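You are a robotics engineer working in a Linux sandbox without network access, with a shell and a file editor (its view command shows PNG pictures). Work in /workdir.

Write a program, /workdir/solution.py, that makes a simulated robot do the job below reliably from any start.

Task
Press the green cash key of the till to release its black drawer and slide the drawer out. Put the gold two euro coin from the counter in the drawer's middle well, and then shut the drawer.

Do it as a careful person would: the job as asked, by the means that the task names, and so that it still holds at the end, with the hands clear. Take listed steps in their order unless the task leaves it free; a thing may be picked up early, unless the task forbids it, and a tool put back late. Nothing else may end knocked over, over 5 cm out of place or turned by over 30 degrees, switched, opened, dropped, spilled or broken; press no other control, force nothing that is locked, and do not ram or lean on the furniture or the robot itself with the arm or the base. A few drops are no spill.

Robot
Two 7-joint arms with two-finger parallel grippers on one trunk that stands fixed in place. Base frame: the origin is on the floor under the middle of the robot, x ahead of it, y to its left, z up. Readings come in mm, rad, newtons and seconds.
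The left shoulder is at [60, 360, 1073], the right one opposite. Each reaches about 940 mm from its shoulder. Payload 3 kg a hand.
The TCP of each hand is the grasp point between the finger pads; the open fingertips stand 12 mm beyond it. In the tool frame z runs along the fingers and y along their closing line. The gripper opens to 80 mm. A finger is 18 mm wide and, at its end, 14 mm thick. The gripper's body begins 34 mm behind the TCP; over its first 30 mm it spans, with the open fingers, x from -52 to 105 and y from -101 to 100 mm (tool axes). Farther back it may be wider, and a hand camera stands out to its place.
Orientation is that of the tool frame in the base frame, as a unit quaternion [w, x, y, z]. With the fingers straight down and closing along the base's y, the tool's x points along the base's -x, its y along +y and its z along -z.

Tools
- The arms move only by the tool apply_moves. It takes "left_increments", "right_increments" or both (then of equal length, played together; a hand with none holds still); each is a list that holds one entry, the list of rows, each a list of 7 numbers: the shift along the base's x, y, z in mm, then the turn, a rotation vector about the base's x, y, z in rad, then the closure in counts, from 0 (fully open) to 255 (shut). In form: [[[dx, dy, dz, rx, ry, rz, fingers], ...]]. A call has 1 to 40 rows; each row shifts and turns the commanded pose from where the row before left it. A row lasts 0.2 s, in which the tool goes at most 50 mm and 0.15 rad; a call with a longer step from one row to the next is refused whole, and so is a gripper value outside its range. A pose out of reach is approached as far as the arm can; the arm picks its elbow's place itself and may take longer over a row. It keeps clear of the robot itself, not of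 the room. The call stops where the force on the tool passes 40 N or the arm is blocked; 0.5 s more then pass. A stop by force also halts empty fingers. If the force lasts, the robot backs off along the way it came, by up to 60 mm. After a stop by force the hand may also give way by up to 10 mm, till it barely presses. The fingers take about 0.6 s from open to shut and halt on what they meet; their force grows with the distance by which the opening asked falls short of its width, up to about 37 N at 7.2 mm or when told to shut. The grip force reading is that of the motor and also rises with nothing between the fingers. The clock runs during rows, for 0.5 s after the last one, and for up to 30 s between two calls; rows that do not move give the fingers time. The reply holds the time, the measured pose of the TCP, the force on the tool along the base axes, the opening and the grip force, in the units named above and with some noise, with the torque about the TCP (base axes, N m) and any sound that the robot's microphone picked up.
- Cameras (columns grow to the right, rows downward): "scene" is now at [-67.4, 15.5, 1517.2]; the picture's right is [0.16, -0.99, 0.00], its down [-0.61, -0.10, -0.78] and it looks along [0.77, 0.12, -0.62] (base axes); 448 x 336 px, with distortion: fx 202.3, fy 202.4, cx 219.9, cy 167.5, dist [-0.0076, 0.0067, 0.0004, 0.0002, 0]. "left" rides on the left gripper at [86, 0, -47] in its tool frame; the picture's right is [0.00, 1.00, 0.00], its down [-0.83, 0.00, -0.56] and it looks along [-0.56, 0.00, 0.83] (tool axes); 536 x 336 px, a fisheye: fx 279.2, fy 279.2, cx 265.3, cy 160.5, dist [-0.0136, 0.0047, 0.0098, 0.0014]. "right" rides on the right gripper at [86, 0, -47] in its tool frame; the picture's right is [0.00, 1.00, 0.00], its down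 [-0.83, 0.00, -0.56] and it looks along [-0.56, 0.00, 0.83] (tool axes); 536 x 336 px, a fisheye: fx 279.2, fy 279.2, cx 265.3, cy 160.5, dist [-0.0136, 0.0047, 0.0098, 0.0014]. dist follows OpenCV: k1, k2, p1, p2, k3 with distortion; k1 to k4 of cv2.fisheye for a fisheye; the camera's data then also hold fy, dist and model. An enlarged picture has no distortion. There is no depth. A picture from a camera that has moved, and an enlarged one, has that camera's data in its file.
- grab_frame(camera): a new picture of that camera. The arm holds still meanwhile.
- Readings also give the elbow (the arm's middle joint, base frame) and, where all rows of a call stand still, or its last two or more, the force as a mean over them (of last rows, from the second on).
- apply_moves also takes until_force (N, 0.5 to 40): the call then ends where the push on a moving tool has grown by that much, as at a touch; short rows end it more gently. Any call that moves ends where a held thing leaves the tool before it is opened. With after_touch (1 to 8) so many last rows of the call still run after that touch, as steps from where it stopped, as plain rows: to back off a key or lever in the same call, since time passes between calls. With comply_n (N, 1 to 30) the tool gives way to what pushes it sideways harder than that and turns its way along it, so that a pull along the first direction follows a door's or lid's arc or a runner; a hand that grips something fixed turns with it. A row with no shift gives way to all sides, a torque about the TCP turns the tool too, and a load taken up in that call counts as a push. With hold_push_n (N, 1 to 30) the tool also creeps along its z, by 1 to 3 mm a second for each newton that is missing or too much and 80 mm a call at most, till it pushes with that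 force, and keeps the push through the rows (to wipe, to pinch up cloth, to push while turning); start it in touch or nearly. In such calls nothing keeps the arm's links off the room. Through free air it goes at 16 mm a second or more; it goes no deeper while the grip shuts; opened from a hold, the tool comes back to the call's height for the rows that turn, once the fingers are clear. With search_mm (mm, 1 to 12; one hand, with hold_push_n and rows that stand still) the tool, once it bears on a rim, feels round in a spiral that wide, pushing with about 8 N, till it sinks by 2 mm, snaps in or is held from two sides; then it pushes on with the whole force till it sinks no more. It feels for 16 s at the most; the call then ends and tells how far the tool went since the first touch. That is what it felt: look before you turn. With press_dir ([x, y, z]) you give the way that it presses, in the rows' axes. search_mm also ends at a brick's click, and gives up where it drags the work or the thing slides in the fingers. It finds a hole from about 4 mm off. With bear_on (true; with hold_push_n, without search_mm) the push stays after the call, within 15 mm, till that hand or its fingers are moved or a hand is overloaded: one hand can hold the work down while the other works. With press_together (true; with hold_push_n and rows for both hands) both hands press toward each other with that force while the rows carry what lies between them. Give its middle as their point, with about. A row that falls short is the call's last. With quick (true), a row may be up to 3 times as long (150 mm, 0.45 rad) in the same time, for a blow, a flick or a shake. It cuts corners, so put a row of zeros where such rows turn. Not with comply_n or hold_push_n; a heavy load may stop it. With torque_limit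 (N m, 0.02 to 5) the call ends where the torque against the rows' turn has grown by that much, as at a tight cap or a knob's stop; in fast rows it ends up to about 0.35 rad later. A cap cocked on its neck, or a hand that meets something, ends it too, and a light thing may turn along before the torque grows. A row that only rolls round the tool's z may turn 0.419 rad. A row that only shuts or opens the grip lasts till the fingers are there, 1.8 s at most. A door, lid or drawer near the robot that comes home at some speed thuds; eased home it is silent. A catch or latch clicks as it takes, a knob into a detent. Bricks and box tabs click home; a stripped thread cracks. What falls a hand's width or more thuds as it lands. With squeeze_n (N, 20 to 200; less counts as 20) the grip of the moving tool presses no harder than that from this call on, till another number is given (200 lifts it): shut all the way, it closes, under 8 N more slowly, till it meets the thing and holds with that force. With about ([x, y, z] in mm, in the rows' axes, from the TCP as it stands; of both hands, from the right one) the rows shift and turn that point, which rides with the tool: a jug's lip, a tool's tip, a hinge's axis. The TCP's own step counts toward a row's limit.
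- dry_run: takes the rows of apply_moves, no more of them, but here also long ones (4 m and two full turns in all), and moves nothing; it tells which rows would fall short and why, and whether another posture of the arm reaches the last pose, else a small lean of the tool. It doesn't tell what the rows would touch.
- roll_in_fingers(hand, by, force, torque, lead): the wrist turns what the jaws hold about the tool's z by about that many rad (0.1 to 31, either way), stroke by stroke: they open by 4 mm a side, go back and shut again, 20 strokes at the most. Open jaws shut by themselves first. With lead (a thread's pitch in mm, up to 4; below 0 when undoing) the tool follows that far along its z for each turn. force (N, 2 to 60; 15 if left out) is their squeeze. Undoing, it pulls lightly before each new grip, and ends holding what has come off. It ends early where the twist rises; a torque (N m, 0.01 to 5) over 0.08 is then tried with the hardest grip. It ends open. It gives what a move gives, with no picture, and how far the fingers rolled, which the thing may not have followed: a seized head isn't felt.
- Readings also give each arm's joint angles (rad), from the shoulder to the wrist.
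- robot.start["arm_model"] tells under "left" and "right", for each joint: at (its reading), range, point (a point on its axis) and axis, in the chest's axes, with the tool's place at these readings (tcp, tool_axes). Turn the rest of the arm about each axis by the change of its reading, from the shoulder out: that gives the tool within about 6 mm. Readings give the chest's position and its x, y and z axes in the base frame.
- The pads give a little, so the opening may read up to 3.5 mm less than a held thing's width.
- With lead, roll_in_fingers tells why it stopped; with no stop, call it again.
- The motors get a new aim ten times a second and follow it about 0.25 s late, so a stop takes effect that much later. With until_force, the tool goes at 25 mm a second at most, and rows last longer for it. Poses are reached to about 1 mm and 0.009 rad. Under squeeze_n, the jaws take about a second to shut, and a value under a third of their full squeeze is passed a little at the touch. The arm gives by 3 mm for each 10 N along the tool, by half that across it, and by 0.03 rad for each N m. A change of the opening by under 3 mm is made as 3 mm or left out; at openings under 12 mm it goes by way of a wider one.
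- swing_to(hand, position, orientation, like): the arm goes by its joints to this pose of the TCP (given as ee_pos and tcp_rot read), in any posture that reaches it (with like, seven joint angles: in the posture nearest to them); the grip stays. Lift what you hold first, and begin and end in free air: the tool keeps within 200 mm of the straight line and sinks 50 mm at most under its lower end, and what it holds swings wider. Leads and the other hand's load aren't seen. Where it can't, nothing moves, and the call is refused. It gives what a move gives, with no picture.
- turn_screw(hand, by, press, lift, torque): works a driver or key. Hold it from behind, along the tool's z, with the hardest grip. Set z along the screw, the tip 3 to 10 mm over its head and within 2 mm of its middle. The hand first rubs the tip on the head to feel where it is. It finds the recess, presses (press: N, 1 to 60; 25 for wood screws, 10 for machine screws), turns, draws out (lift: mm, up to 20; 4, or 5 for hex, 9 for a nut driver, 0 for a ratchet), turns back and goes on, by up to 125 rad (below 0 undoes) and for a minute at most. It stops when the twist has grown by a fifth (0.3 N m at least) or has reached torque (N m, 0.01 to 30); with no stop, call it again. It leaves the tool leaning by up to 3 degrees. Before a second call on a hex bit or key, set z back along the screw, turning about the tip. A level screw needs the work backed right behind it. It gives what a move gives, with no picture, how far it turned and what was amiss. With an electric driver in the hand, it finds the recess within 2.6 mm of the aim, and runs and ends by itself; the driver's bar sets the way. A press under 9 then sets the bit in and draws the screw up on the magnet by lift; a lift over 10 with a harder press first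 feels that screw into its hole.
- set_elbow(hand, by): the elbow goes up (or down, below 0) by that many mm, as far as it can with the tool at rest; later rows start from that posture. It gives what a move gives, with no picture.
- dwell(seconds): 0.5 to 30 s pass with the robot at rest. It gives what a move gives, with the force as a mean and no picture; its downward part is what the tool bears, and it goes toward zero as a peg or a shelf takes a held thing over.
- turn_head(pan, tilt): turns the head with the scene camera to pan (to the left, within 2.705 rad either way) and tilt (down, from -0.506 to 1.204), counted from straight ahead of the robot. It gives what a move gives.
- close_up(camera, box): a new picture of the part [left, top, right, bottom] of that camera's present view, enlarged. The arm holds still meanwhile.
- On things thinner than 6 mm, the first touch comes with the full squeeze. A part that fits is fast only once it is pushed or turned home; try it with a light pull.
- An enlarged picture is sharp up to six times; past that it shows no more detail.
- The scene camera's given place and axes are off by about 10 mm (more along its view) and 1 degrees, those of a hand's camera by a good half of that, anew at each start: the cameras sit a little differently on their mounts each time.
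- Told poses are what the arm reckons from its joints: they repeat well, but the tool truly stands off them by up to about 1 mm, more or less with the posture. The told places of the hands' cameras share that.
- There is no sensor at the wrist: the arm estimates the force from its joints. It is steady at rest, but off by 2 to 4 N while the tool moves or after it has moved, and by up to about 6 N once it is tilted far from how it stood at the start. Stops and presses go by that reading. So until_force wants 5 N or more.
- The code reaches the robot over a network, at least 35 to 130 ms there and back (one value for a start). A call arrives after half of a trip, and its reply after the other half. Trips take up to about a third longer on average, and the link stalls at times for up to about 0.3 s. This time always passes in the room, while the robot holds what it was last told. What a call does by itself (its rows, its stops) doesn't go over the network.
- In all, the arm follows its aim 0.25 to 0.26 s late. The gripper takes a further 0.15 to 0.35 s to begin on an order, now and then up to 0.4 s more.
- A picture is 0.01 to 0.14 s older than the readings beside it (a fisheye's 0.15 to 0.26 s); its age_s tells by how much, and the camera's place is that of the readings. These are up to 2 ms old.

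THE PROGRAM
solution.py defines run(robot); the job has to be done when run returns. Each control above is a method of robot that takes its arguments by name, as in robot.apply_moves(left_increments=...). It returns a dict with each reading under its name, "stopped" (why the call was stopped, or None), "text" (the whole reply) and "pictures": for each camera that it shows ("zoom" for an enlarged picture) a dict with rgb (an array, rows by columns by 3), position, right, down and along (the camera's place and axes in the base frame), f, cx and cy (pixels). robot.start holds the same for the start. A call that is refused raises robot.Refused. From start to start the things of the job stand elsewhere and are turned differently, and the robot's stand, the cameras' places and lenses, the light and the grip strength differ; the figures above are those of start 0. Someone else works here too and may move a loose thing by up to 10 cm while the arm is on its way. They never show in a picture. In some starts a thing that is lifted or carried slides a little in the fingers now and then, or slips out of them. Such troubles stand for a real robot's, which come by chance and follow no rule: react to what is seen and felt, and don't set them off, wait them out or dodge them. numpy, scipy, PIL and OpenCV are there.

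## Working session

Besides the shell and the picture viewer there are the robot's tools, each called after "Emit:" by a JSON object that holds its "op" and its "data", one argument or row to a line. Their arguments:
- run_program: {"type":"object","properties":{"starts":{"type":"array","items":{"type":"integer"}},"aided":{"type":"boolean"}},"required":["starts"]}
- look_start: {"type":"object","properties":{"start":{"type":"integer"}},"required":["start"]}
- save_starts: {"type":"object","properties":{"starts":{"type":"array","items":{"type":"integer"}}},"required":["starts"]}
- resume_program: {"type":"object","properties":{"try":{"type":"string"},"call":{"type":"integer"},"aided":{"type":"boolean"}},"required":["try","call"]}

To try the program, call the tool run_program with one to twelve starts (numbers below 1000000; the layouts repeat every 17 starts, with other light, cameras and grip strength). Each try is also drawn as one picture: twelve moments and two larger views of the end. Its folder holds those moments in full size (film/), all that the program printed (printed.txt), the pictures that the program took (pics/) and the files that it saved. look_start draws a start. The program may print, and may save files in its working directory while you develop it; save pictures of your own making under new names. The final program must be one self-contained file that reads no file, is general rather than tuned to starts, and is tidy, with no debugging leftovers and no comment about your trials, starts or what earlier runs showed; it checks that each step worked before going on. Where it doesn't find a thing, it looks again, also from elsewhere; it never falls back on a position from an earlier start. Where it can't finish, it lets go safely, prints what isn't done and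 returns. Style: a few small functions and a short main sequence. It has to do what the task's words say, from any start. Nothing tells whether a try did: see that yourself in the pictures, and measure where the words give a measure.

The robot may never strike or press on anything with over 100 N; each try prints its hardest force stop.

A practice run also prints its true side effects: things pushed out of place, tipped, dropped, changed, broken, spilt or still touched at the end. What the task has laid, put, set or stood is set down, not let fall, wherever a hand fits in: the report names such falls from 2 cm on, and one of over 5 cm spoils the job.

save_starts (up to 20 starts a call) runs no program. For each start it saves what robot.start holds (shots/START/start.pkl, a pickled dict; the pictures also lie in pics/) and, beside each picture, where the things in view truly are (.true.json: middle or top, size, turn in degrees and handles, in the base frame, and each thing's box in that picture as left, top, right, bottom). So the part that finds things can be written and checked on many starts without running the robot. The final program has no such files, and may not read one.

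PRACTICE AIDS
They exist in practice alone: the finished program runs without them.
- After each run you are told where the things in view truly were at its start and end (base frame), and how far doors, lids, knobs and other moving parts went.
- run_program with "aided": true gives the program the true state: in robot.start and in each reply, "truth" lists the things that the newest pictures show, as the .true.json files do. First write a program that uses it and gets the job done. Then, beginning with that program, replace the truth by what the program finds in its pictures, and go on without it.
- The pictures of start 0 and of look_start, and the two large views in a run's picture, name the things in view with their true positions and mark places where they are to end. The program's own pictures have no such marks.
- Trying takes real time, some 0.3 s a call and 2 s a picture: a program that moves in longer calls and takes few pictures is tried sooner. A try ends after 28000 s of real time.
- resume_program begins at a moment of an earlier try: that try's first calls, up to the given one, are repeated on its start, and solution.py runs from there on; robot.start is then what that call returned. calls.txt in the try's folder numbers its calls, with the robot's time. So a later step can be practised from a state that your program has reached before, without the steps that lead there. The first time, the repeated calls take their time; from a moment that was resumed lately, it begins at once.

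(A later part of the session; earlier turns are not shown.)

View /workdir/pics/a.png

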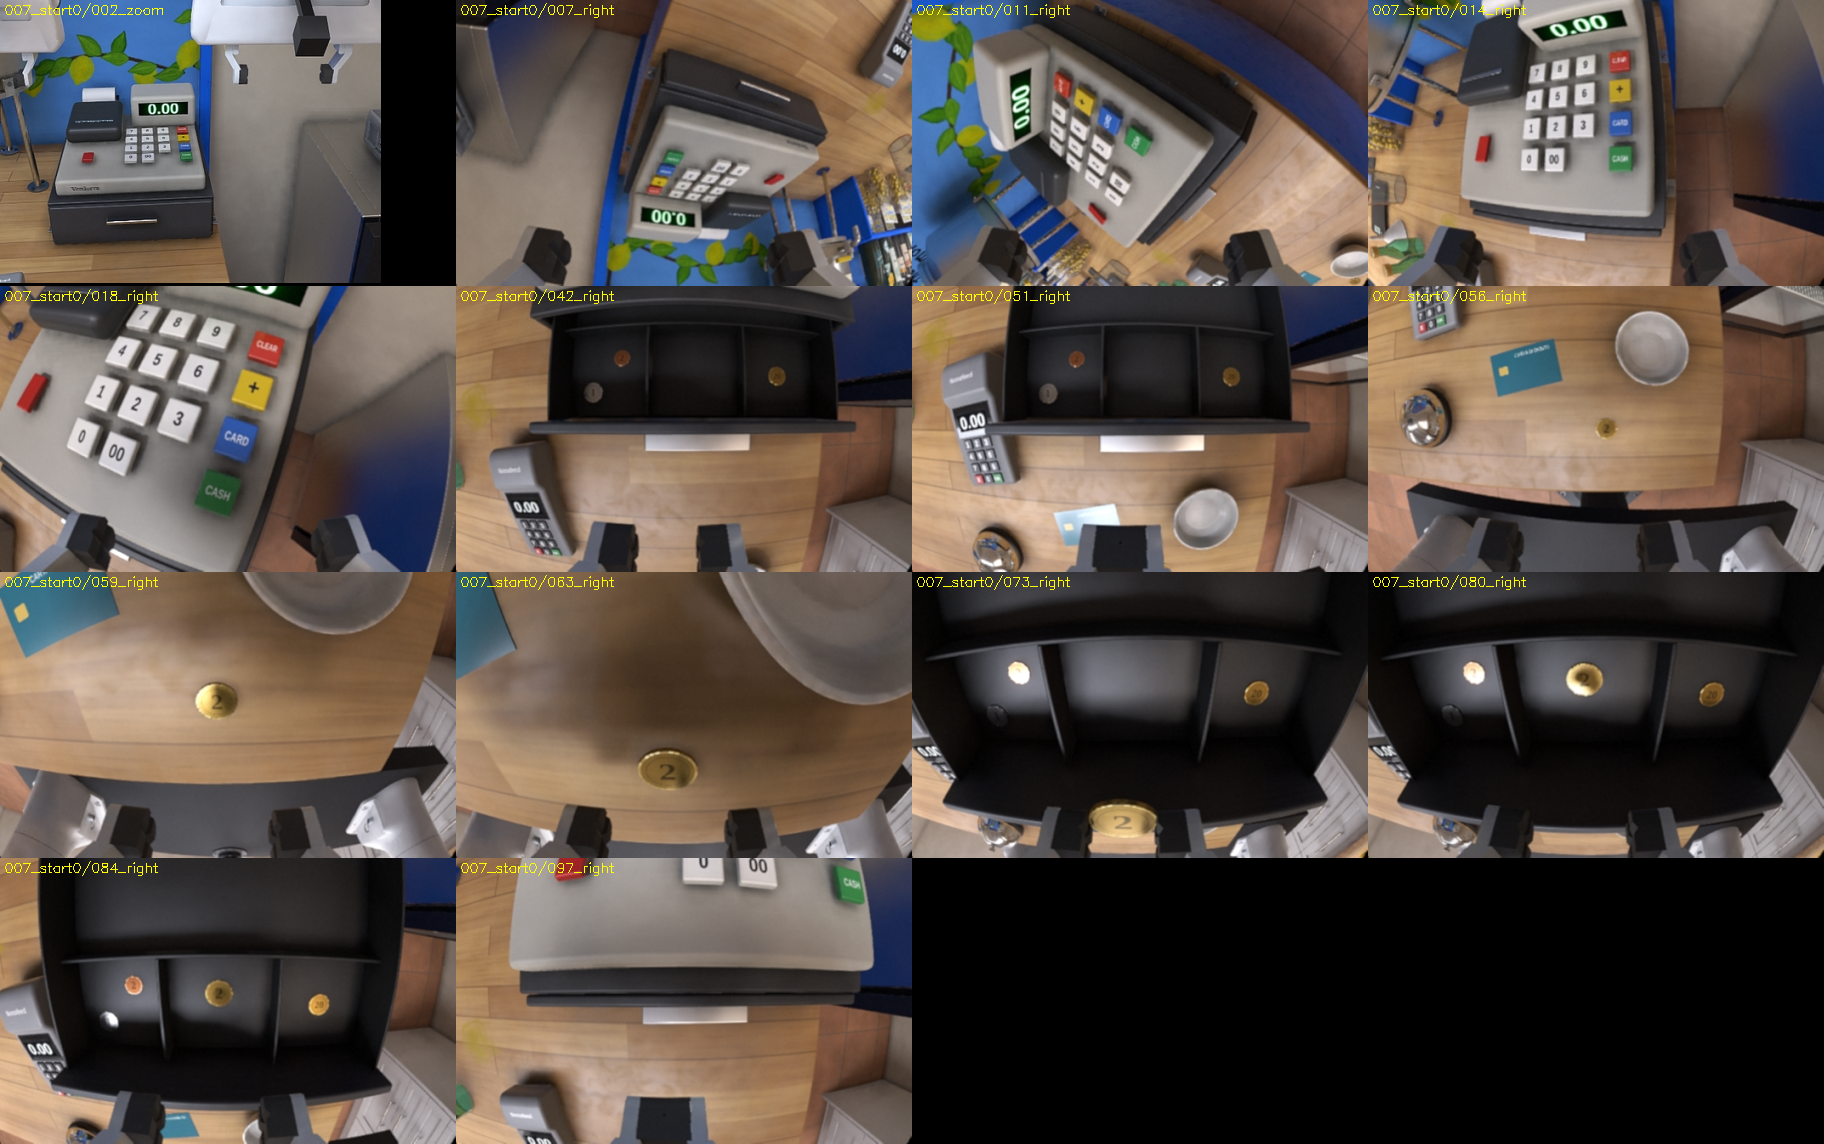

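```bash
cd /workdir && cat main.py
```

```text
"""Open the till with its cash key, put the two euro coin in the middle well, shut the drawer.

Lengths are in mm. The till's frame has its origin on the counter under the middle of the shut
drawer's front; x runs into the till, y to its left and z up. A tool attitude is given as
(heading, tilt from straight down, roll), where roll pi puts the hand camera on the far side.
"""
import itertools

import cv2
import numpy as np
from scipy import ndimage
from scipy.optimize import least_squares
from scipy.spatial.transform import Rotation as Rot

# The till's shape. The coloured keys run green, blue, yellow, red from the front.
KEYS = np.array([[98.0 + 40 * i, -116, 144] for i in range(4)])
KEY_HUES = [(140, 40), (220, 25), (48, 16), (0, 18)]
KEY_SIZE, KEY_TOP = 28, 148
TAB_DEPTH, TAB_Z = 18, 66
FRONT_TOP, FRONT_HALF = 94, 160
WELL, WELL_HALF = np.array([64.0, 0, 14]), 46
TAB_PULL, FULL_PULL = 100, 214
COIN_RADIUS, COIN_THICK = 12.9, 2.2

# The robot's shape.
SHOULDERS = {"left": np.array([60.0, 360, 1073]), "right": np.array([60.0, -360, 1073])}
TIP, FINGER_HALF = 12, 9
HAND_OUTLINE = np.array([[x, side * y, 0] for x, y in ((110, 25), (35, 105), (-55, 105)) for side in (1, -1)])
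EASY_REACH = 925
UP = np.array([0.0, 0, 1])

# Where the hand looks from: (back, aside, above, tilt, roll) from the cash key, and (x, y) on the counter.
KEY_VIEWS = [(190, 0, 190, 0.3, 0), (70, 60, 130, 0.6, 1.6), (60, 0, 170, 0.85, 2.7), (20, 0, 85, 0.85, np.pi),
             (110, 0, 130, 1.0, np.pi), (60, 40, 110, 0.7, 2.1), (120, 70, 140, 0.45, 1.0), (150, 0, 150, 0.3, 0.3)]
COUNTER_VIEWS = [(-400, 0), (-280, 0), (-400, 150), (-280, 150), (-400, -120)]


class Trouble(Exception):
    """A step did not work."""


class Slipped(Trouble):
    """The coin left the fingers."""


class Till:
    """The till's place in the base frame and how far its drawer stands out."""

    def __init__(self, pose):
        self.pose, self.yaw, self.out = np.array(pose), pose[3], 0.0
        self.turn = Rot.from_euler("z", self.yaw)

    def at(self, point):
        return self.pose[:3] + self.turn.apply(point)

    def local(self, point):
        return (point - self.pose[:3]) @ self.turn.as_matrix()

    def covers(self, points, margin=0):
        """Which points lie, seen from above, within the outline of the till and its drawer."""
        x, y, _ = np.moveaxis(self.local(points), -1, 0)
        return (x > -self.out - margin) & (np.abs(y) < FRONT_HALF + margin)


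class Arm:
    """One arm with its hand camera."""

    def __init__(self, robot, side):
        self.robot, self.side, self.sign = robot, side, 1 if side == "left" else -1
        self.attitude, self.mount = np.zeros(3), np.zeros(6)
        self.closure, self.has_coin = 0, False
        self.read(robot.start)

    def read(self, reply):
        self.pos = np.array(reply[self.side + "_ee_pos"], float)
        self.rot = Rot.from_quat(np.roll(reply[self.side + "_tcp_rot"], -1))
        self.width = reply[self.side + "_gripper_width"]
        self.clicked = "click" in str(reply.get("heard"))
        if self.has_coin and self.width < COIN_RADIUS:
            self.has_coin = False
            raise Slipped("the coin slipped out of the fingers")
        return reply["stopped"]

    def rotation(self, attitude):
        heading, tilt, roll = attitude
        return Rot.from_euler("ZYZ", [heading, np.pi - tilt, self.sign * roll])

    def bearing(self, point):
        x, y, _ = point - SHOULDERS[self.side]
        return np.arctan2(y, x)

    def distance(self, point):
        return np.linalg.norm((point - SHOULDERS[self.side])[:2])

    def play(self, steps, **options):
        rows = [[*map(float, step), self.closure] for step in steps]
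        return self.read(self.robot.apply_moves(**{self.side + "_increments": [rows]}, **options))

    def move(self, pos, attitude=None, step=40, **options):
        """Go along a straight line; return why the move was stopped, or None."""
        begin = self.attitude
        change = np.zeros(3) if attitude is None else attitude - begin
        slack = (self.rotation(begin).inv() * self.rot).as_rotvec()
        shift, turn = pos - self.pos, np.abs(change).sum() + np.linalg.norm(slack)
        count = int(min(40, 1 + max(np.linalg.norm(shift) / step, turn / 0.14)))
        parts = np.linspace(0, 1, count + 1)
        path = [self.rotation(begin + t * change) * Rot.from_rotvec((1 - t) * slack) for t in parts]
        self.attitude = begin + change
        return self.play([[*shift / count, *(b * a.inv()).as_rotvec()]
                          for a, b in zip(path, path[1:])], **options)

    def go(self, pos, attitude=None, step=40):
        """Move through free air and make sure of arriving."""
        stopped = self.move(pos, attitude, step)
        if stopped or np.linalg.norm(self.pos - pos) > 12:
            raise Trouble(f"the {self.side} hand fell short: {stopped or 'out of reach'}")

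    def feel(self, pos, force):
        """Creep toward pos; tell whether something was met with that force."""
        return bool(self.move(pos, step=2, until_force=force))

    def grip(self, opening, **options):
        self.closure = round(255 * (1 - opening / 80))
        self.play(np.zeros((1, 6)), **options)

    def snap(self):
        self.play(np.zeros((1, 6)))
        return self.robot.grab_frame(camera=self.side)["pictures"][self.side]

    def look(self):
        return remount(self.snap(), self.mount)


# ---------------------------------------------------------------- seeing

def axes(pic):
    return np.array([pic["right"], pic["down"], pic["along"]])


def remount(pic, mount):
    """The picture with its camera shifted and turned on its mount."""
    right, down, along = Rot.from_rotvec(mount[3:]).as_matrix() @ axes(pic)
    position = pic["position"] + mount[:3] @ axes(pic)
    return dict(pic, position=position, right=right, down=down, along=along)


def project(pic, points):
    """Pixels of base-frame points in a fisheye or an enlarged picture."""
    x, y, z = np.moveaxis((points - pic["position"]) @ axes(pic).T, -1, 0)
    if pic.get("model") == "fisheye":
        radius = np.hypot(x, y) + 1e-9
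        angle = np.arctan2(radius, z)
        scale = angle * np.polyval([*pic["dist"][::-1], 1], angle ** 2) / radius
    else:
        scale = 1 / z
    return np.stack([pic["cx"] + pic["f"] * x * scale,
                     pic["cy"] + pic.get("fy", pic["f"]) * y * scale], -1)


def plan_view(pic, centre, half, yaw=0.0, cell=1.0):
    """The level plane round centre seen from above: colours, where they are known, and places."""
    ticks = np.arange(-half, half + cell / 2, cell)
    grid = np.stack(np.meshgrid(ticks, ticks, [0], indexing="ij"), -1)[:, :, 0]
    places = centre + grid @ Rot.from_euler("z", yaw).as_matrix().T
    pixels = project(pic, places).astype(np.float32)
    seen = ((pixels >= 1) & (pixels <= np.array(pic["rgb"].shape[1::-1]) - 2)).all(-1)
    rgb = cv2.remap(pic["rgb"].astype(np.float32) / 255, pixels, None, cv2.INTER_LINEAR)
    return rgb, seen, places


def coloured(rgb, hue, spread, saturation):
    h, s, v = cv2.split(cv2.cvtColor(cv2.GaussianBlur(rgb, (0, 0), 0.8), cv2.COLOR_RGB2HSV))
    return (np.abs((h - hue + 180) % 360 - 180) < spread) & (s > saturation) & (v > 0.1)


def wooden(rgb):
    return coloured(rgb, 28, 22, 0.25)


def key_blobs(rgb, seen, places, hue):
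    """The middles of the key-sized patches of one colour."""
    labels, count = ndimage.label(ndimage.binary_fill_holes(coloured(rgb, *hue, 0.35)))
    cell = np.linalg.norm(places[0, 1] - places[0, 0])
    sizes = np.bincount(labels.ravel()) * (cell / KEY_SIZE) ** 2
    cut = set(labels[~seen])
    return [places[labels == i].mean(0) for i in range(1, count + 1)
            if 0.25 < sizes[i] < 4 and i not in cut]


def find_keys(pic, centre, half):
    """The pixels of the four coloured keys and the till's pose that they suggest, or None."""
    view = plan_view(pic, centre, half, cell=half / 250)
    greens, blues, yellows, reds = (key_blobs(*view, hue) for hue in KEY_HUES)
    length, best, found = np.linalg.norm(KEYS[3] - KEYS[0]), 0.06, None
    for green, red in itertools.product(greens, reds):
        span = np.linalg.norm(red - green)
        if not 0.6 < span / length < 1.6:
            continue
        for blue, yellow in itertools.product(blues, yellows):
            row = np.array([green, blue, yellow, red])
            misfit = np.abs(row - np.linspace(green, red, 4)).max() / span
            if misfit < best:
                yaw = np.arctan2(*(red - green)[1::-1])
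                key = pic["position"] + (green - pic["position"]) * length / span
                origin = key - Rot.from_euler("z", yaw).apply(KEYS[0])
                best, found = misfit, (project(pic, row), Till([*origin, yaw]))
    return found


def fit_till(sightings, till):
    """The till's pose and the camera's mounting error that explain all sightings of the keys."""
    def misses(x):
        keys = Till(x[:4]).at(KEYS)
        pixels = [project(remount(pic, x[4:]), keys) - seen for pic, seen in sightings]
        return np.r_[np.ravel(pixels) / 0.5, x[4:] / [6, 6, 10, 0.01, 0.01, 0.01]]

    fit = least_squares(misses, np.r_[till.pose, np.zeros(6)], loss="soft_l1", x_scale="jac")
    return Till(fit.x[:4]), fit.x[4:], np.sqrt(np.mean(fit.fun ** 2))


def find_coin(pic, centre, half, ignore=None):
    """The foot of the gold disc of the coin's size on the level plane round centre, or None."""
    rgb, seen, places = plan_view(pic, centre + COIN_THICK * UP, half + 20)
    r, g, b = cv2.split(np.log(cv2.GaussianBlur(rgb, (0, 0), 1.0) + 0.03))
    tone = np.dstack([g, 4 * (r - g), 2 * (g - b)])
    steps = []
    for angle in np.linspace(0, 2 * np.pi, 24, endpoint=False):
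        way = np.array([np.cos(angle), np.sin(angle)])
        inner, outer, beyond = (np.roll(tone, np.round(way * (COIN_RADIUS + d)).astype(int), (0, 1))
                                for d in (-2.5, 3, 7))
        steps.append(np.linalg.norm(inner - outer, axis=2) - np.linalg.norm(outer - beyond, axis=2))
    gold = ndimage.uniform_filter(coloured(rgb, 42, 20, 0.3).astype(float), 17) > 0.7
    whole = ndimage.minimum_filter(seen, 33, mode="constant")
    if ignore:
        whole &= ~ignore(places)
    score = np.sort(steps, axis=0)[3:12].mean(0) * (gold & whole)
    best = np.unravel_index(score.argmax(), score.shape)
    return places[best] - COIN_THICK * UP if score[best] > 0.1 else None


def drawer_out(pic, till):
    """How far the drawer stands out, from where the counter shows beyond the top of its front."""
    rgb, seen, places = plan_view(pic, till.at([-110, 100, FRONT_TOP]), 150, till.yaw)
    strip = slice(115, 186)
    wood, seen = wooden(rgb)[:, strip].mean(1), seen[:, strip].all(1)
    edge = np.convolve(wood, np.r_[-np.ones(8), np.ones(8)] / 8, "same")
    edge *= ndimage.minimum_filter(seen, 17, mode="constant")
    if edge.max() < 0.6:
        raise Trouble("the drawer's front is not in sight")
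    return -till.local(places[edge.argmax(), 150])[0]


# ---------------------------------------------------------------- the till

def overviews(robot):
    """Pictures of the room ahead, each with the spot at about key height that it is aimed at."""
    for pan, tilt in itertools.product((0, 0.3, -0.3, 0.6, -0.6), (0.5, 0.7)):
        robot.turn_head(pan=pan, tilt=tilt)
        yield robot.close_up(camera="scene", box=[150, 112, 298, 223])["pictures"]["zoom"]
        if pan == 0:
            for side in SHOULDERS:
                yield robot.grab_frame(camera=side)["pictures"][side]


def spot_till(robot):
    """The till's rough place, from its row of coloured keys."""
    for pic in overviews(robot):
        reach = (1000 - pic["position"][2]) / pic["along"][2]
        found = find_keys(pic, pic["position"] + reach * pic["along"], 450)
        if found:
            return found[1]
    raise Trouble("the till was not found")


def survey(arm, till):
    """Measure the till and calibrate the hand camera from four views of the keys."""
    sightings = []
    for back, aside, above, tilt, roll in KEY_VIEWS:
        key = till.at(KEYS[0])
        heading = arm.bearing(key)
        offset = Rot.from_euler("z", heading).apply([-back, arm.sign * aside, above])
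        arm.move(key + offset, [heading, tilt, roll])
        pic = arm.snap()
        found = find_keys(pic, till.at(KEYS.mean(0)), 200)
        if found:
            sightings.append((pic, found[0]))
            till, arm.mount, misfit = fit_till(sightings, found[1])
            if len(sightings) >= 4 and misfit < 3:
                return till
    raise Trouble("the till could not be measured")


def choose_arm(arms, till):
    """The arm that reaches the cash key best and its measure of the till; the other makes room."""
    arms = sorted(arms, key=lambda arm: arm.distance(till.at(KEYS[0])))
    for arm, idle in (arms, arms[::-1]):
        idle.move(SHOULDERS[idle.side] + [400, idle.sign * 60, 260], [0, 0, 0])
        till = survey(arm, till)
        key = till.at(KEYS[0])
        if arm.distance(key) < max(EASY_REACH, idle.distance(key)):
            break
    return arm, till


def feel_counter(arm, till):
    """Correct the till's height by touching the counter in front of it."""
    attitude = [till.yaw, 0.7, np.pi]
    touch = till.at([-70, 0, 0]) - arm.rotation(attitude).apply([-FINGER_HALF, 0, TIP])
    arm.grip(0)
    arm.go(touch + 200 * UP, attitude)
    arm.go(touch + 14 * UP, step=30)
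    if not arm.feel(touch - 12 * UP, 7) or abs(arm.pos[2] - touch[2]) > 8:
        raise Trouble("the counter is not where it was seen")
    till.pose[2] += arm.pos[2] - touch[2]
    arm.go(touch + 200 * UP)


def press_cash_key(arm, till):
    """Press the green key with the lowest edge of the shut fingertips till it clicks."""
    key = till.at([*KEYS[0, :2], KEY_TOP])
    attitude = [arm.bearing(key), np.interp(arm.distance(key), [880, 940], [0.8, 1.0]), np.pi]
    touch = key - arm.rotation(attitude).apply([-FINGER_HALF, 0, TIP])
    above = touch + till.turn.apply([-20, 0, 60])
    arm.grip(0)
    arm.go(above, attitude)
    for force in (8, 16, 30):
        arm.go(touch + 12 * UP, step=20)
        arm.feel(touch - (8 + force / 2) * UP, force)
        if arm.clicked:
            return arm.go(above)
    raise Trouble("the cash key did not click")


def pull_tab(arm, till):
    """Pinch the drawer's tab, as level as the counter lets the hand lie, and draw it part way."""
    def before_front(gap, lift=0):
        return till.at([-till.out - gap, 0, TAB_Z + 5 + lift])

    arm.go(before_front(60, 160), [till.yaw, np.radians(60), np.pi / 2])
    arm.grip(20)
    arm.go(before_front(50, 20))
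    arm.go(before_front(36), step=8)
    arm.feel(before_front(14), 6)
    arm.grip(0)
    pulled = arm.pos + till.turn.apply([till.out - TAB_PULL, 0, 0])
    if arm.width > 5 and not arm.feel(arm.pos + till.turn.apply([-12, 0, 0]), 26):
        arm.move(pulled, step=8)
    arm.grip(22)
    arm.go(arm.pos + till.turn.apply([-25, 0, 12]), step=15)
    arm.go(arm.pos + 150 * UP)


def hook_drawer(arm, till):
    """Reach behind the front of the part-open drawer and slide it out."""
    arm.grip(0)
    arm.go(till.at([32 - till.out, 0, FRONT_TOP + 50]), [till.yaw, 0.25, np.pi])
    arm.go(till.at([32 - till.out, 0, FRONT_TOP - 3]), step=15)
    arm.move(till.at([20 - FULL_PULL, 0, FRONT_TOP - 3]), step=8)
    arm.go(arm.pos + till.turn.apply([15, 0, 55]), step=20)


def push_drawer(arm, till, out, force=None):
    """Push the drawer's front, beside the tab, in to out; with a force, go on and press it home."""
    attitude = [till.yaw, 0.6, np.pi]
    edge = arm.rotation(attitude).apply([FINGER_HALF, 0, TIP])

    def on_front(distance):
        return till.at([-distance, arm.sign * 78, 65]) - edge

    arm.grip(0)
    arm.go(on_front(till.out + 25) + 105 * UP, attitude)
    arm.go(on_front(till.out + 25), step=25)
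    arm.move(on_front(out), step=9)
    if force:
        arm.feel(on_front(-12), force)
    arm.go(arm.pos + till.turn.apply([-35, 0, 0]), step=20)
    arm.go(arm.pos + 105 * UP)


def measure_drawer(arm, till, expected):
    """Look down on the drawer's front and note how far it stands out."""
    for ahead, aside, tilt in ((-30, 20, 0.55), (0, 60, 0.7), (-10, -20, 0.45)):
        arm.move(till.at([ahead - expected, aside, 215]), [till.yaw, tilt, np.pi])
        out = drawer_out(arm.look(), till)
        if out is not None:
            if abs(out - expected) < 25:
                till.out = out if out > 5 else 0.0
                return
            expected = out
    raise Trouble("the drawer's front is not in sight")


def open_drawer(arm, till):
    """Release the drawer if it is shut, and slide it all the way out."""
    for _ in range(6):
        if till.out == 0:
            press_cash_key(arm, till)
        if till.out < TAB_PULL - 15:
            pull_tab(arm, till)
            measure_drawer(arm, till, TAB_PULL)
        else:
            hook_drawer(arm, till)
            measure_drawer(arm, till, FULL_PULL)
        if till.out > FULL_PULL - 12:
            return
    raise Trouble("the drawer does not come out")


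def shut_drawer(arm, till):
    for force in (10, 20, 30):
        push_drawer(arm, till, 30, force)
        measure_drawer(arm, till, 0)
        if till.out == 0:
            return
    raise Trouble("the drawer does not stay shut")


# ---------------------------------------------------------------- the coin

def coin_in_well(arm, till):
    well = till.at(WELL - [till.out, 0, 0])
    for height, tilt in ((160, 0.3), (190, 0.55)):
        arm.go(well + height * UP, [till.yaw, tilt, np.pi])
        if find_coin(arm.look(), well, WELL_HALF) is not None:
            return True
    return False


def search_counter(arm, till, attempt):
    """The coin's place on the counter and the picture that shows it, or None twice."""
    for x, y in COUNTER_VIEWS:
        shift = (0, 40, -40)[attempt % 3]
        arm.move(till.at([x - 30, y + shift, 220]), [till.yaw, 0.45, np.pi])
        pic = arm.look()
        coin = find_coin(pic, till.at([x, y, 0]), 200, till.covers)
        if coin is not None:
            return coin, pic
    return None, None


def free_attitude(arm, till, coin, pic):
    """An upright attitude with the hand clear of the drawer and bare counter under the fingers."""
    rgb, _, places = plan_view(pic, coin, 60)
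    clutter = (places - coin)[~wooden(rgb)]
    clutter = clutter[np.linalg.norm(clutter, axis=1) > COIN_RADIUS + 4]
    best, choice = np.inf, None
    for roll in np.linspace(0, np.pi, 13):
        rotation = arm.rotation([till.yaw, 0, roll])
        x, y, _ = (clutter @ rotation.as_matrix()).T
        under_fingers = (np.abs(x) < 16) & (np.abs(y) < 52)
        before_camera = (x > 0) & (x < 45) & (np.abs(y) < 15)
        cost = under_fingers.sum() + 0.2 * before_camera.sum() - 10 * roll
        if cost < best and not till.covers(coin + rotation.apply(HAND_OUTLINE), TAB_DEPTH + 4).any():
            best, choice = cost, [till.yaw, 0, roll]
    return choice


def pick_coin(arm, coin, attitude):
    """Pinch the coin by its rim with the fingertips on the counter; tell whether it is held."""
    arm.grip(42)
    for height in (110, 40):
        arm.go(coin + height * UP, attitude)
        seen = find_coin(arm.look(), coin, 12)
        if seen is None:
            return False
        coin = seen
    arm.go(coin + (TIP + 8) * UP, step=10)
    arm.feel(coin + (TIP - 8) * UP, 6)
    if arm.pos[2] - coin[2] < TIP + 4:
        arm.grip(0)
        arm.has_coin = abs(arm.width + 1.5 - 2 * COIN_RADIUS) < 2.5
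    if not arm.has_coin:
        arm.grip(42)
    arm.go(arm.pos + 35 * UP, step=7)
    return arm.has_coin


def lay_coin(arm, till, spot):
    """Carry the coin along the drawer's middle line, high enough for its front, and lay it on spot."""
    attitude, height = [till.yaw, 0, np.pi], FRONT_TOP + TIP + 14
    x, y, _ = till.local(arm.pos)
    arm.go(till.at([x, y, height - 40]), step=15)
    arm.go(till.at([x, 0, height]), attitude, step=20)
    arm.go(till.at([*till.local(spot)[:2], height]), step=25)
    arm.go(spot + (TIP + 10) * UP, step=15)
    for force in (6, 10):
        arm.feel(spot + (TIP - 8) * UP, force)
        if arm.pos[2] - spot[2] < TIP + 4:
            arm.has_coin = False
            return arm.grip(36)
    raise Trouble("the coin cannot be set down")


def rise(arm, till):
    """Lift the hand straight up till the fingertips are above the drawer's front."""
    arm.go(arm.pos + max(0, FRONT_TOP + 40 - till.local(arm.pos)[2]) * UP, step=20)


def stow_coin(arm, till):
    """Bring the coin into the middle well, looking for it anew whenever it gets away."""
    for attempt in range(8):
        coin, pic = search_counter(arm, till, attempt)
        attitude = None if coin is None else free_attitude(arm, till, coin, pic)
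        wide_open = till.out > FULL_PULL - 12
        if attitude is None:
            if wide_open:
                push_drawer(arm, till, TAB_PULL)
                measure_drawer(arm, till, TAB_PULL)
            continue
        spot = WELL + [6 - till.out, 0, 0] if wide_open else [-FULL_PULL - 170, 0, 0]
        try:
            if not pick_coin(arm, coin, attitude):
                rise(arm, till)
                continue
            lay_coin(arm, till, till.at(spot))
        except Slipped as slip:
            print(f"Looking again: {slip}.")
        rise(arm, till)
        if not wide_open:
            open_drawer(arm, till)
        if coin_in_well(arm, till):
            return
    raise Trouble("the coin was not found or could not be held")


def withdraw(arm):
    """Set down a held coin, let go, and take the hand back and up."""
    if arm.has_coin:
        arm.has_coin = False
        arm.feel(arm.pos - 150 * UP, 6)
    if arm.closure == 255 and arm.width > 3:
        arm.grip(arm.width + 12)
    arm.move(arm.pos - arm.rot.apply([0, 0, 60]), step=20)
    arm.move(arm.pos + 80 * UP)


def run(robot):
    arms = [Arm(robot, side) for side in SHOULDERS]
    to_do = {"open the drawer": open_drawer, "put the coin in the middle well": stow_coin,
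             "shut the drawer": shut_drawer}
    arm = None
    try:
        arm, till = choose_arm(arms, spot_till(robot))
        feel_counter(arm, till)
        for name, step in list(to_do.items()):
            step(arm, till)
            del to_do[name]
        print("Done: the coin lies in the middle well and the drawer is shut.")
    except (Trouble, robot.Refused) as trouble:
        print(f"Not done: {', '.join(to_do)} ({trouble}).")
    if arm:
        withdraw(arm)
```

```bash
cd /workdir && cat dev/trace.py; ls runs; ls runs/009_start7/pics | head -80; cat dev/mont.py; cat dev/cam.py
```

```text
# ---- development tracing (appended to main.py, not part of the final program)
import time as _time
def _log(*a):
    with open('log.txt', 'a') as f: print(*a, file=f)
np.set_printoptions(precision=1, suppress=True, linewidth=200)
_T = [None]
_play = Arm.play
def _p(self, steps, **o):
    _r = self.read
    box = {}
    def rd(r): box['r'] = r; return _r(r)
    self.read = rd
    try: s = _play(self, steps, **o)
    finally: del self.read
    r = box['r']
    _log(f"  {r['time']:6.1f} {self.side[0]} n={len(steps)}", _T[0].local(self.pos) if _T[0] else self.pos, 'w', self.width, 'F', r[self.side + '_force'], o or '', r.get('heard') or '', (s or '')[:90], 'q', np.array(r[self.side + '_joint angles']), 'el', np.round(r[self.side + '_elbow']))
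    return s
Arm.play = _p
def _fmt(r):
    if isinstance(r, Till): _T[0] = r; return f'Till(key={r.at(KEYS[0])} tab={r.at([-10, 0, 66])} yaw={r.yaw:.4f})'
    if isinstance(r, dict): return 'pic'
    if isinstance(r, list): return str(np.round(r, 2).tolist())
    if isinstance(r, float): return f'{r:.2f}'
    if isinstance(r, tuple): return ' '.join(_fmt(x) for x in r)
    if isinstance(r, np.ndarray): return str(np.round(r, 3 if r.shape == (6,) else 1).tolist())
    return str(r)
def _wrap(n):
    f = globals()[n]
    def g(*a, **k):
        if not n.startswith(('find', 'fit', 'drawer_out')): _log('>', n)
        t = _time.process_time()
        try: r = f(*a, **k)
        except Exception as e: _log('!', n, repr(e)); raise
        if r is not None or n.startswith('find'): _log('=', n, _fmt(r), f'({_time.process_time() - t:.1f}s)')
        return r
    globals()[n] = g
import types as _ty
for _n, _f in list(globals().items()):
    if isinstance(_f, _ty.FunctionType) and _n[0] != '_' and _n not in ('axes', 'remount', 'project', 'plan_view', 'coloured', 'wooden', 'key_blobs', 'least_squares', 'run', 'holds_coin'): _wrap(_n)
002_start0
003_start0
004_start0
005_start0
006_start0
006_start11
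007_start0
008_start0
009_start1
009_start11
009_start13
009_start4
009_start7
009_start9
000_left.json
000_left.png
000_right.json
000_right.png
000_scene.json
000_scene.png
002_zoom.json
002_zoom.png
007_left.json
007_left.png
011_left.json
011_left.png
014_left.json
014_left.png
018_left.json
018_left.png
049_left.json
049_left.png
058_left.json
058_left.png
062_left.json
062_left.png
066_left.json
066_left.png
070_left.json
070_left.png
074_left.json
074_left.png
079_left.json
079_left.png
082_left.json
082_left.png
087_left.json
087_left.png
092_left.json
092_left.png
095_left.json
095_left.png
100_left.json
100_left.png
105_left.json
105_left.png
108_left.json
108_left.png
113_left.json
113_left.png
118_left.json
118_left.png
121_left.json
121_left.png
126_left.json
126_left.png
130_left.json
130_left.png
134_left.json
134_left.png
139_left.json
139_left.png
143_left.json
143_left.png
147_left.json
147_left.png
151_left.json
151_left.png
156_left.json
156_left.png
159_left.json
159_left.png
import sys,cv2,numpy as np
out,cols,scale=sys.argv[1],int(sys.argv[2]),float(sys.argv[3])
ims=[]
for f in sys.argv[4:]:
    im=cv2.imread(f); im=cv2.resize(im,None,fx=scale,fy=scale,interpolation=cv2.INTER_CUBIC if scale>1 else cv2.INTER_AREA)
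    cv2.putText(im,'/'.join(f.replace('runs/','').replace('pics/','').split('/')[-2:])[:-4],(4,14),0,0.45,(0,255,255),1); ims.append(im)
H=max(i.shape[0] for i in ims);W=max(i.shape[1] for i in ims)
ims=[cv2.copyMakeBorder(i,0,H-i.shape[0],0,W-i.shape[1],0) for i in ims]
while len(ims)%cols: ims.append(ims[0]*0)
cv2.imwrite(out,np.vstack([np.hstack(ims[i:i+cols]) for i in range(0,len(ims),cols)]))
import numpy as np, cv2, json, pickle
def load(f):
    p=json.load(open(f[:-4]+'.json')); p={k:(np.array(v) if isinstance(v,list) else v) for k,v in p.items()}
    p['rgb']=cv2.imread(f)[...,::-1].copy(); return p
def project(p,X):
    X=np.asarray(X,float); c=(X-p['position'])@np.array([p['right'],p['down'],p['along']]).T
    x,y,z=c[...,0],c[...,1],c[...,2]
    if p.get('model')=='fisheye':
        r=np.hypot(x,y)+1e-9; t=np.arctan2(r,z); k=p['dist']; s=t*(1+k[0]*t**2+k[1]*t**4+k[2]*t**6+k[3]*t**8)/r
        x,y=x*s,y*s
    else:
        x,y=x/z,y/z
        if 'dist' in p:
            k=p['dist']; r2=x*x+y*y; s=1+k[0]*r2+k[1]*r2*r2+k[4]*r2**3
            x,y=x*s+2*k[2]*x*y+k[3]*(r2+2*x*x),y*s+k[2]*(r2+2*y*y)+2*k[3]*x*y
    return np.stack([p['cx']+p['f']*x,p['cy']+p.get('fy',p['f'])*y],-1)
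def ray(p,uv):
    K=np.array([[p['f'],0,p['cx']],[0,p.get('fy',p['f']),p['cy']],[0,0,1]]); uv=np.array(uv,float).reshape(-1,1,2)
    if p.get('model')=='fisheye': n=cv2.fisheye.undistortPoints(uv,K,np.array(p['dist'],float))
    else: n=cv2.undistortPoints(uv,K,np.array(p.get('dist',np.zeros(5)),float))
    d=np.c_[n.reshape(-1,2),np.ones(len(n))]@np.array([p['right'],p['down'],p['along']]); return (d/np.linalg.norm(d,axis=1)[:,None]).squeeze()
def tri(obs):
    A=np.zeros((3,3));b=np.zeros(3)
    for p,uv in obs:
        d=ray(p,uv);M=np.eye(3)-np.outer(d,d);A+=M;b+=M@p['position']
    X=np.linalg.solve(A,b); return X,[np.round(project(p,X)-uv,1) for p,uv in obs]
def ortho(p,o,a,b,ra,rb,res):
    A,B=np.meshgrid(np.arange(*ra,res),np.arange(*rb,res)); X=np.array(o)+A[...,None]*a+B[...,None]*b
    m=project(p,X).astype(np.float32); return cv2.remap(p['rgb'],m[...,0],m[...,1],cv2.INTER_CUBIC)
```

```bash
cd /workdir && P=runs/009_start7/pics; python dev/mont.py pics/s7.png 3 1 $P/062_left.png $P/066_left.png $P/070_left.png $P/074_left.png $P/079_left.png $P/082_left.png; ls runs/009_start9/pics | grep png | tr '\n' ' '; grep -n -v '^  ' runs/009_start9/log.txt | cut -c1-150 | tail -50
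```

```text
000_left.png 000_right.png 000_scene.png 002_zoom.png 007_left.png 011_left.png 014_left.png 018_left.png 049_left.png 052_left.png 067_left.png 070_left.png 095_left.png 104_left.png 107_left.png 112_left.png 116_left.png 26:= choose_arm <<run_path>.Arm object at 0x7ff625de7e00> Till(key=[848.9 116.7 994.4] tab=[729.5 220.9 916.4] yaw=0.1037) (0.3s)
27:> feel_counter
33:> open_drawer
34:> press_cash_key
40:> pull_tab
52:> measure_drawer
55:= drawer_out 24.00000000000006 (0.0s)
58:= drawer_out 23.000000000000043 (0.0s)
59:> pull_tab
69:> measure_drawer
72:= drawer_out -0.9999999999999988 (0.0s)
75:= drawer_out -4.000000000000056 (0.0s)
76:> press_cash_key
82:> pull_tab
94:> measure_drawer
97:= drawer_out 100.00000000000003 (0.0s)
98:> hook_drawer
104:> measure_drawer
107:= drawer_out 216.00000000000003 (0.0s)
108:> stow_coin
109:> search_counter
112:= find_coin [323.6, 160.5, 849.4] (0.2s)
113:= search_counter [323.6, 160.5, 849.4] {'position': array([ 368.1,  186.1, 1152.4]), 'right': array([ 0.1, -1. ,  0. ]), 'down': array([-1. , -0.1
120:
128:
136:
138:
146:
154:
162:> free_attitude
163:= free_attitude [np.float64(0.10370609016789323), 0, np.float64(3.141592653589793)] (0.0s)
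164:> pick_coin
168:= find_coin None (0.0s)
169:= pick_coin False (0.0s)
170:> rise
172:> search_counter
175:= find_coin [310.6, 381.5, 849.4] (0.2s)
176:= search_counter [310.6, 381.5, 849.4] {'position': array([ 363.2,  226.1, 1154. ]), 'right': array([ 0.1, -1. ,  0. ]), 'down': array([-1. , -0.1
183:
191:
199:
201:
209:
217:
225:> free_attitude
226:= free_attitude [np.float64(0.10370609016789323), 0, np.float64(1.832595714594046)] (0.0s)
227:> pick_coin
230:! pick_coin Trouble('the left hand fell short: out of reach')
231:! stow_coin Trouble('the left hand fell short: out of reach')
232:> withdraw
```

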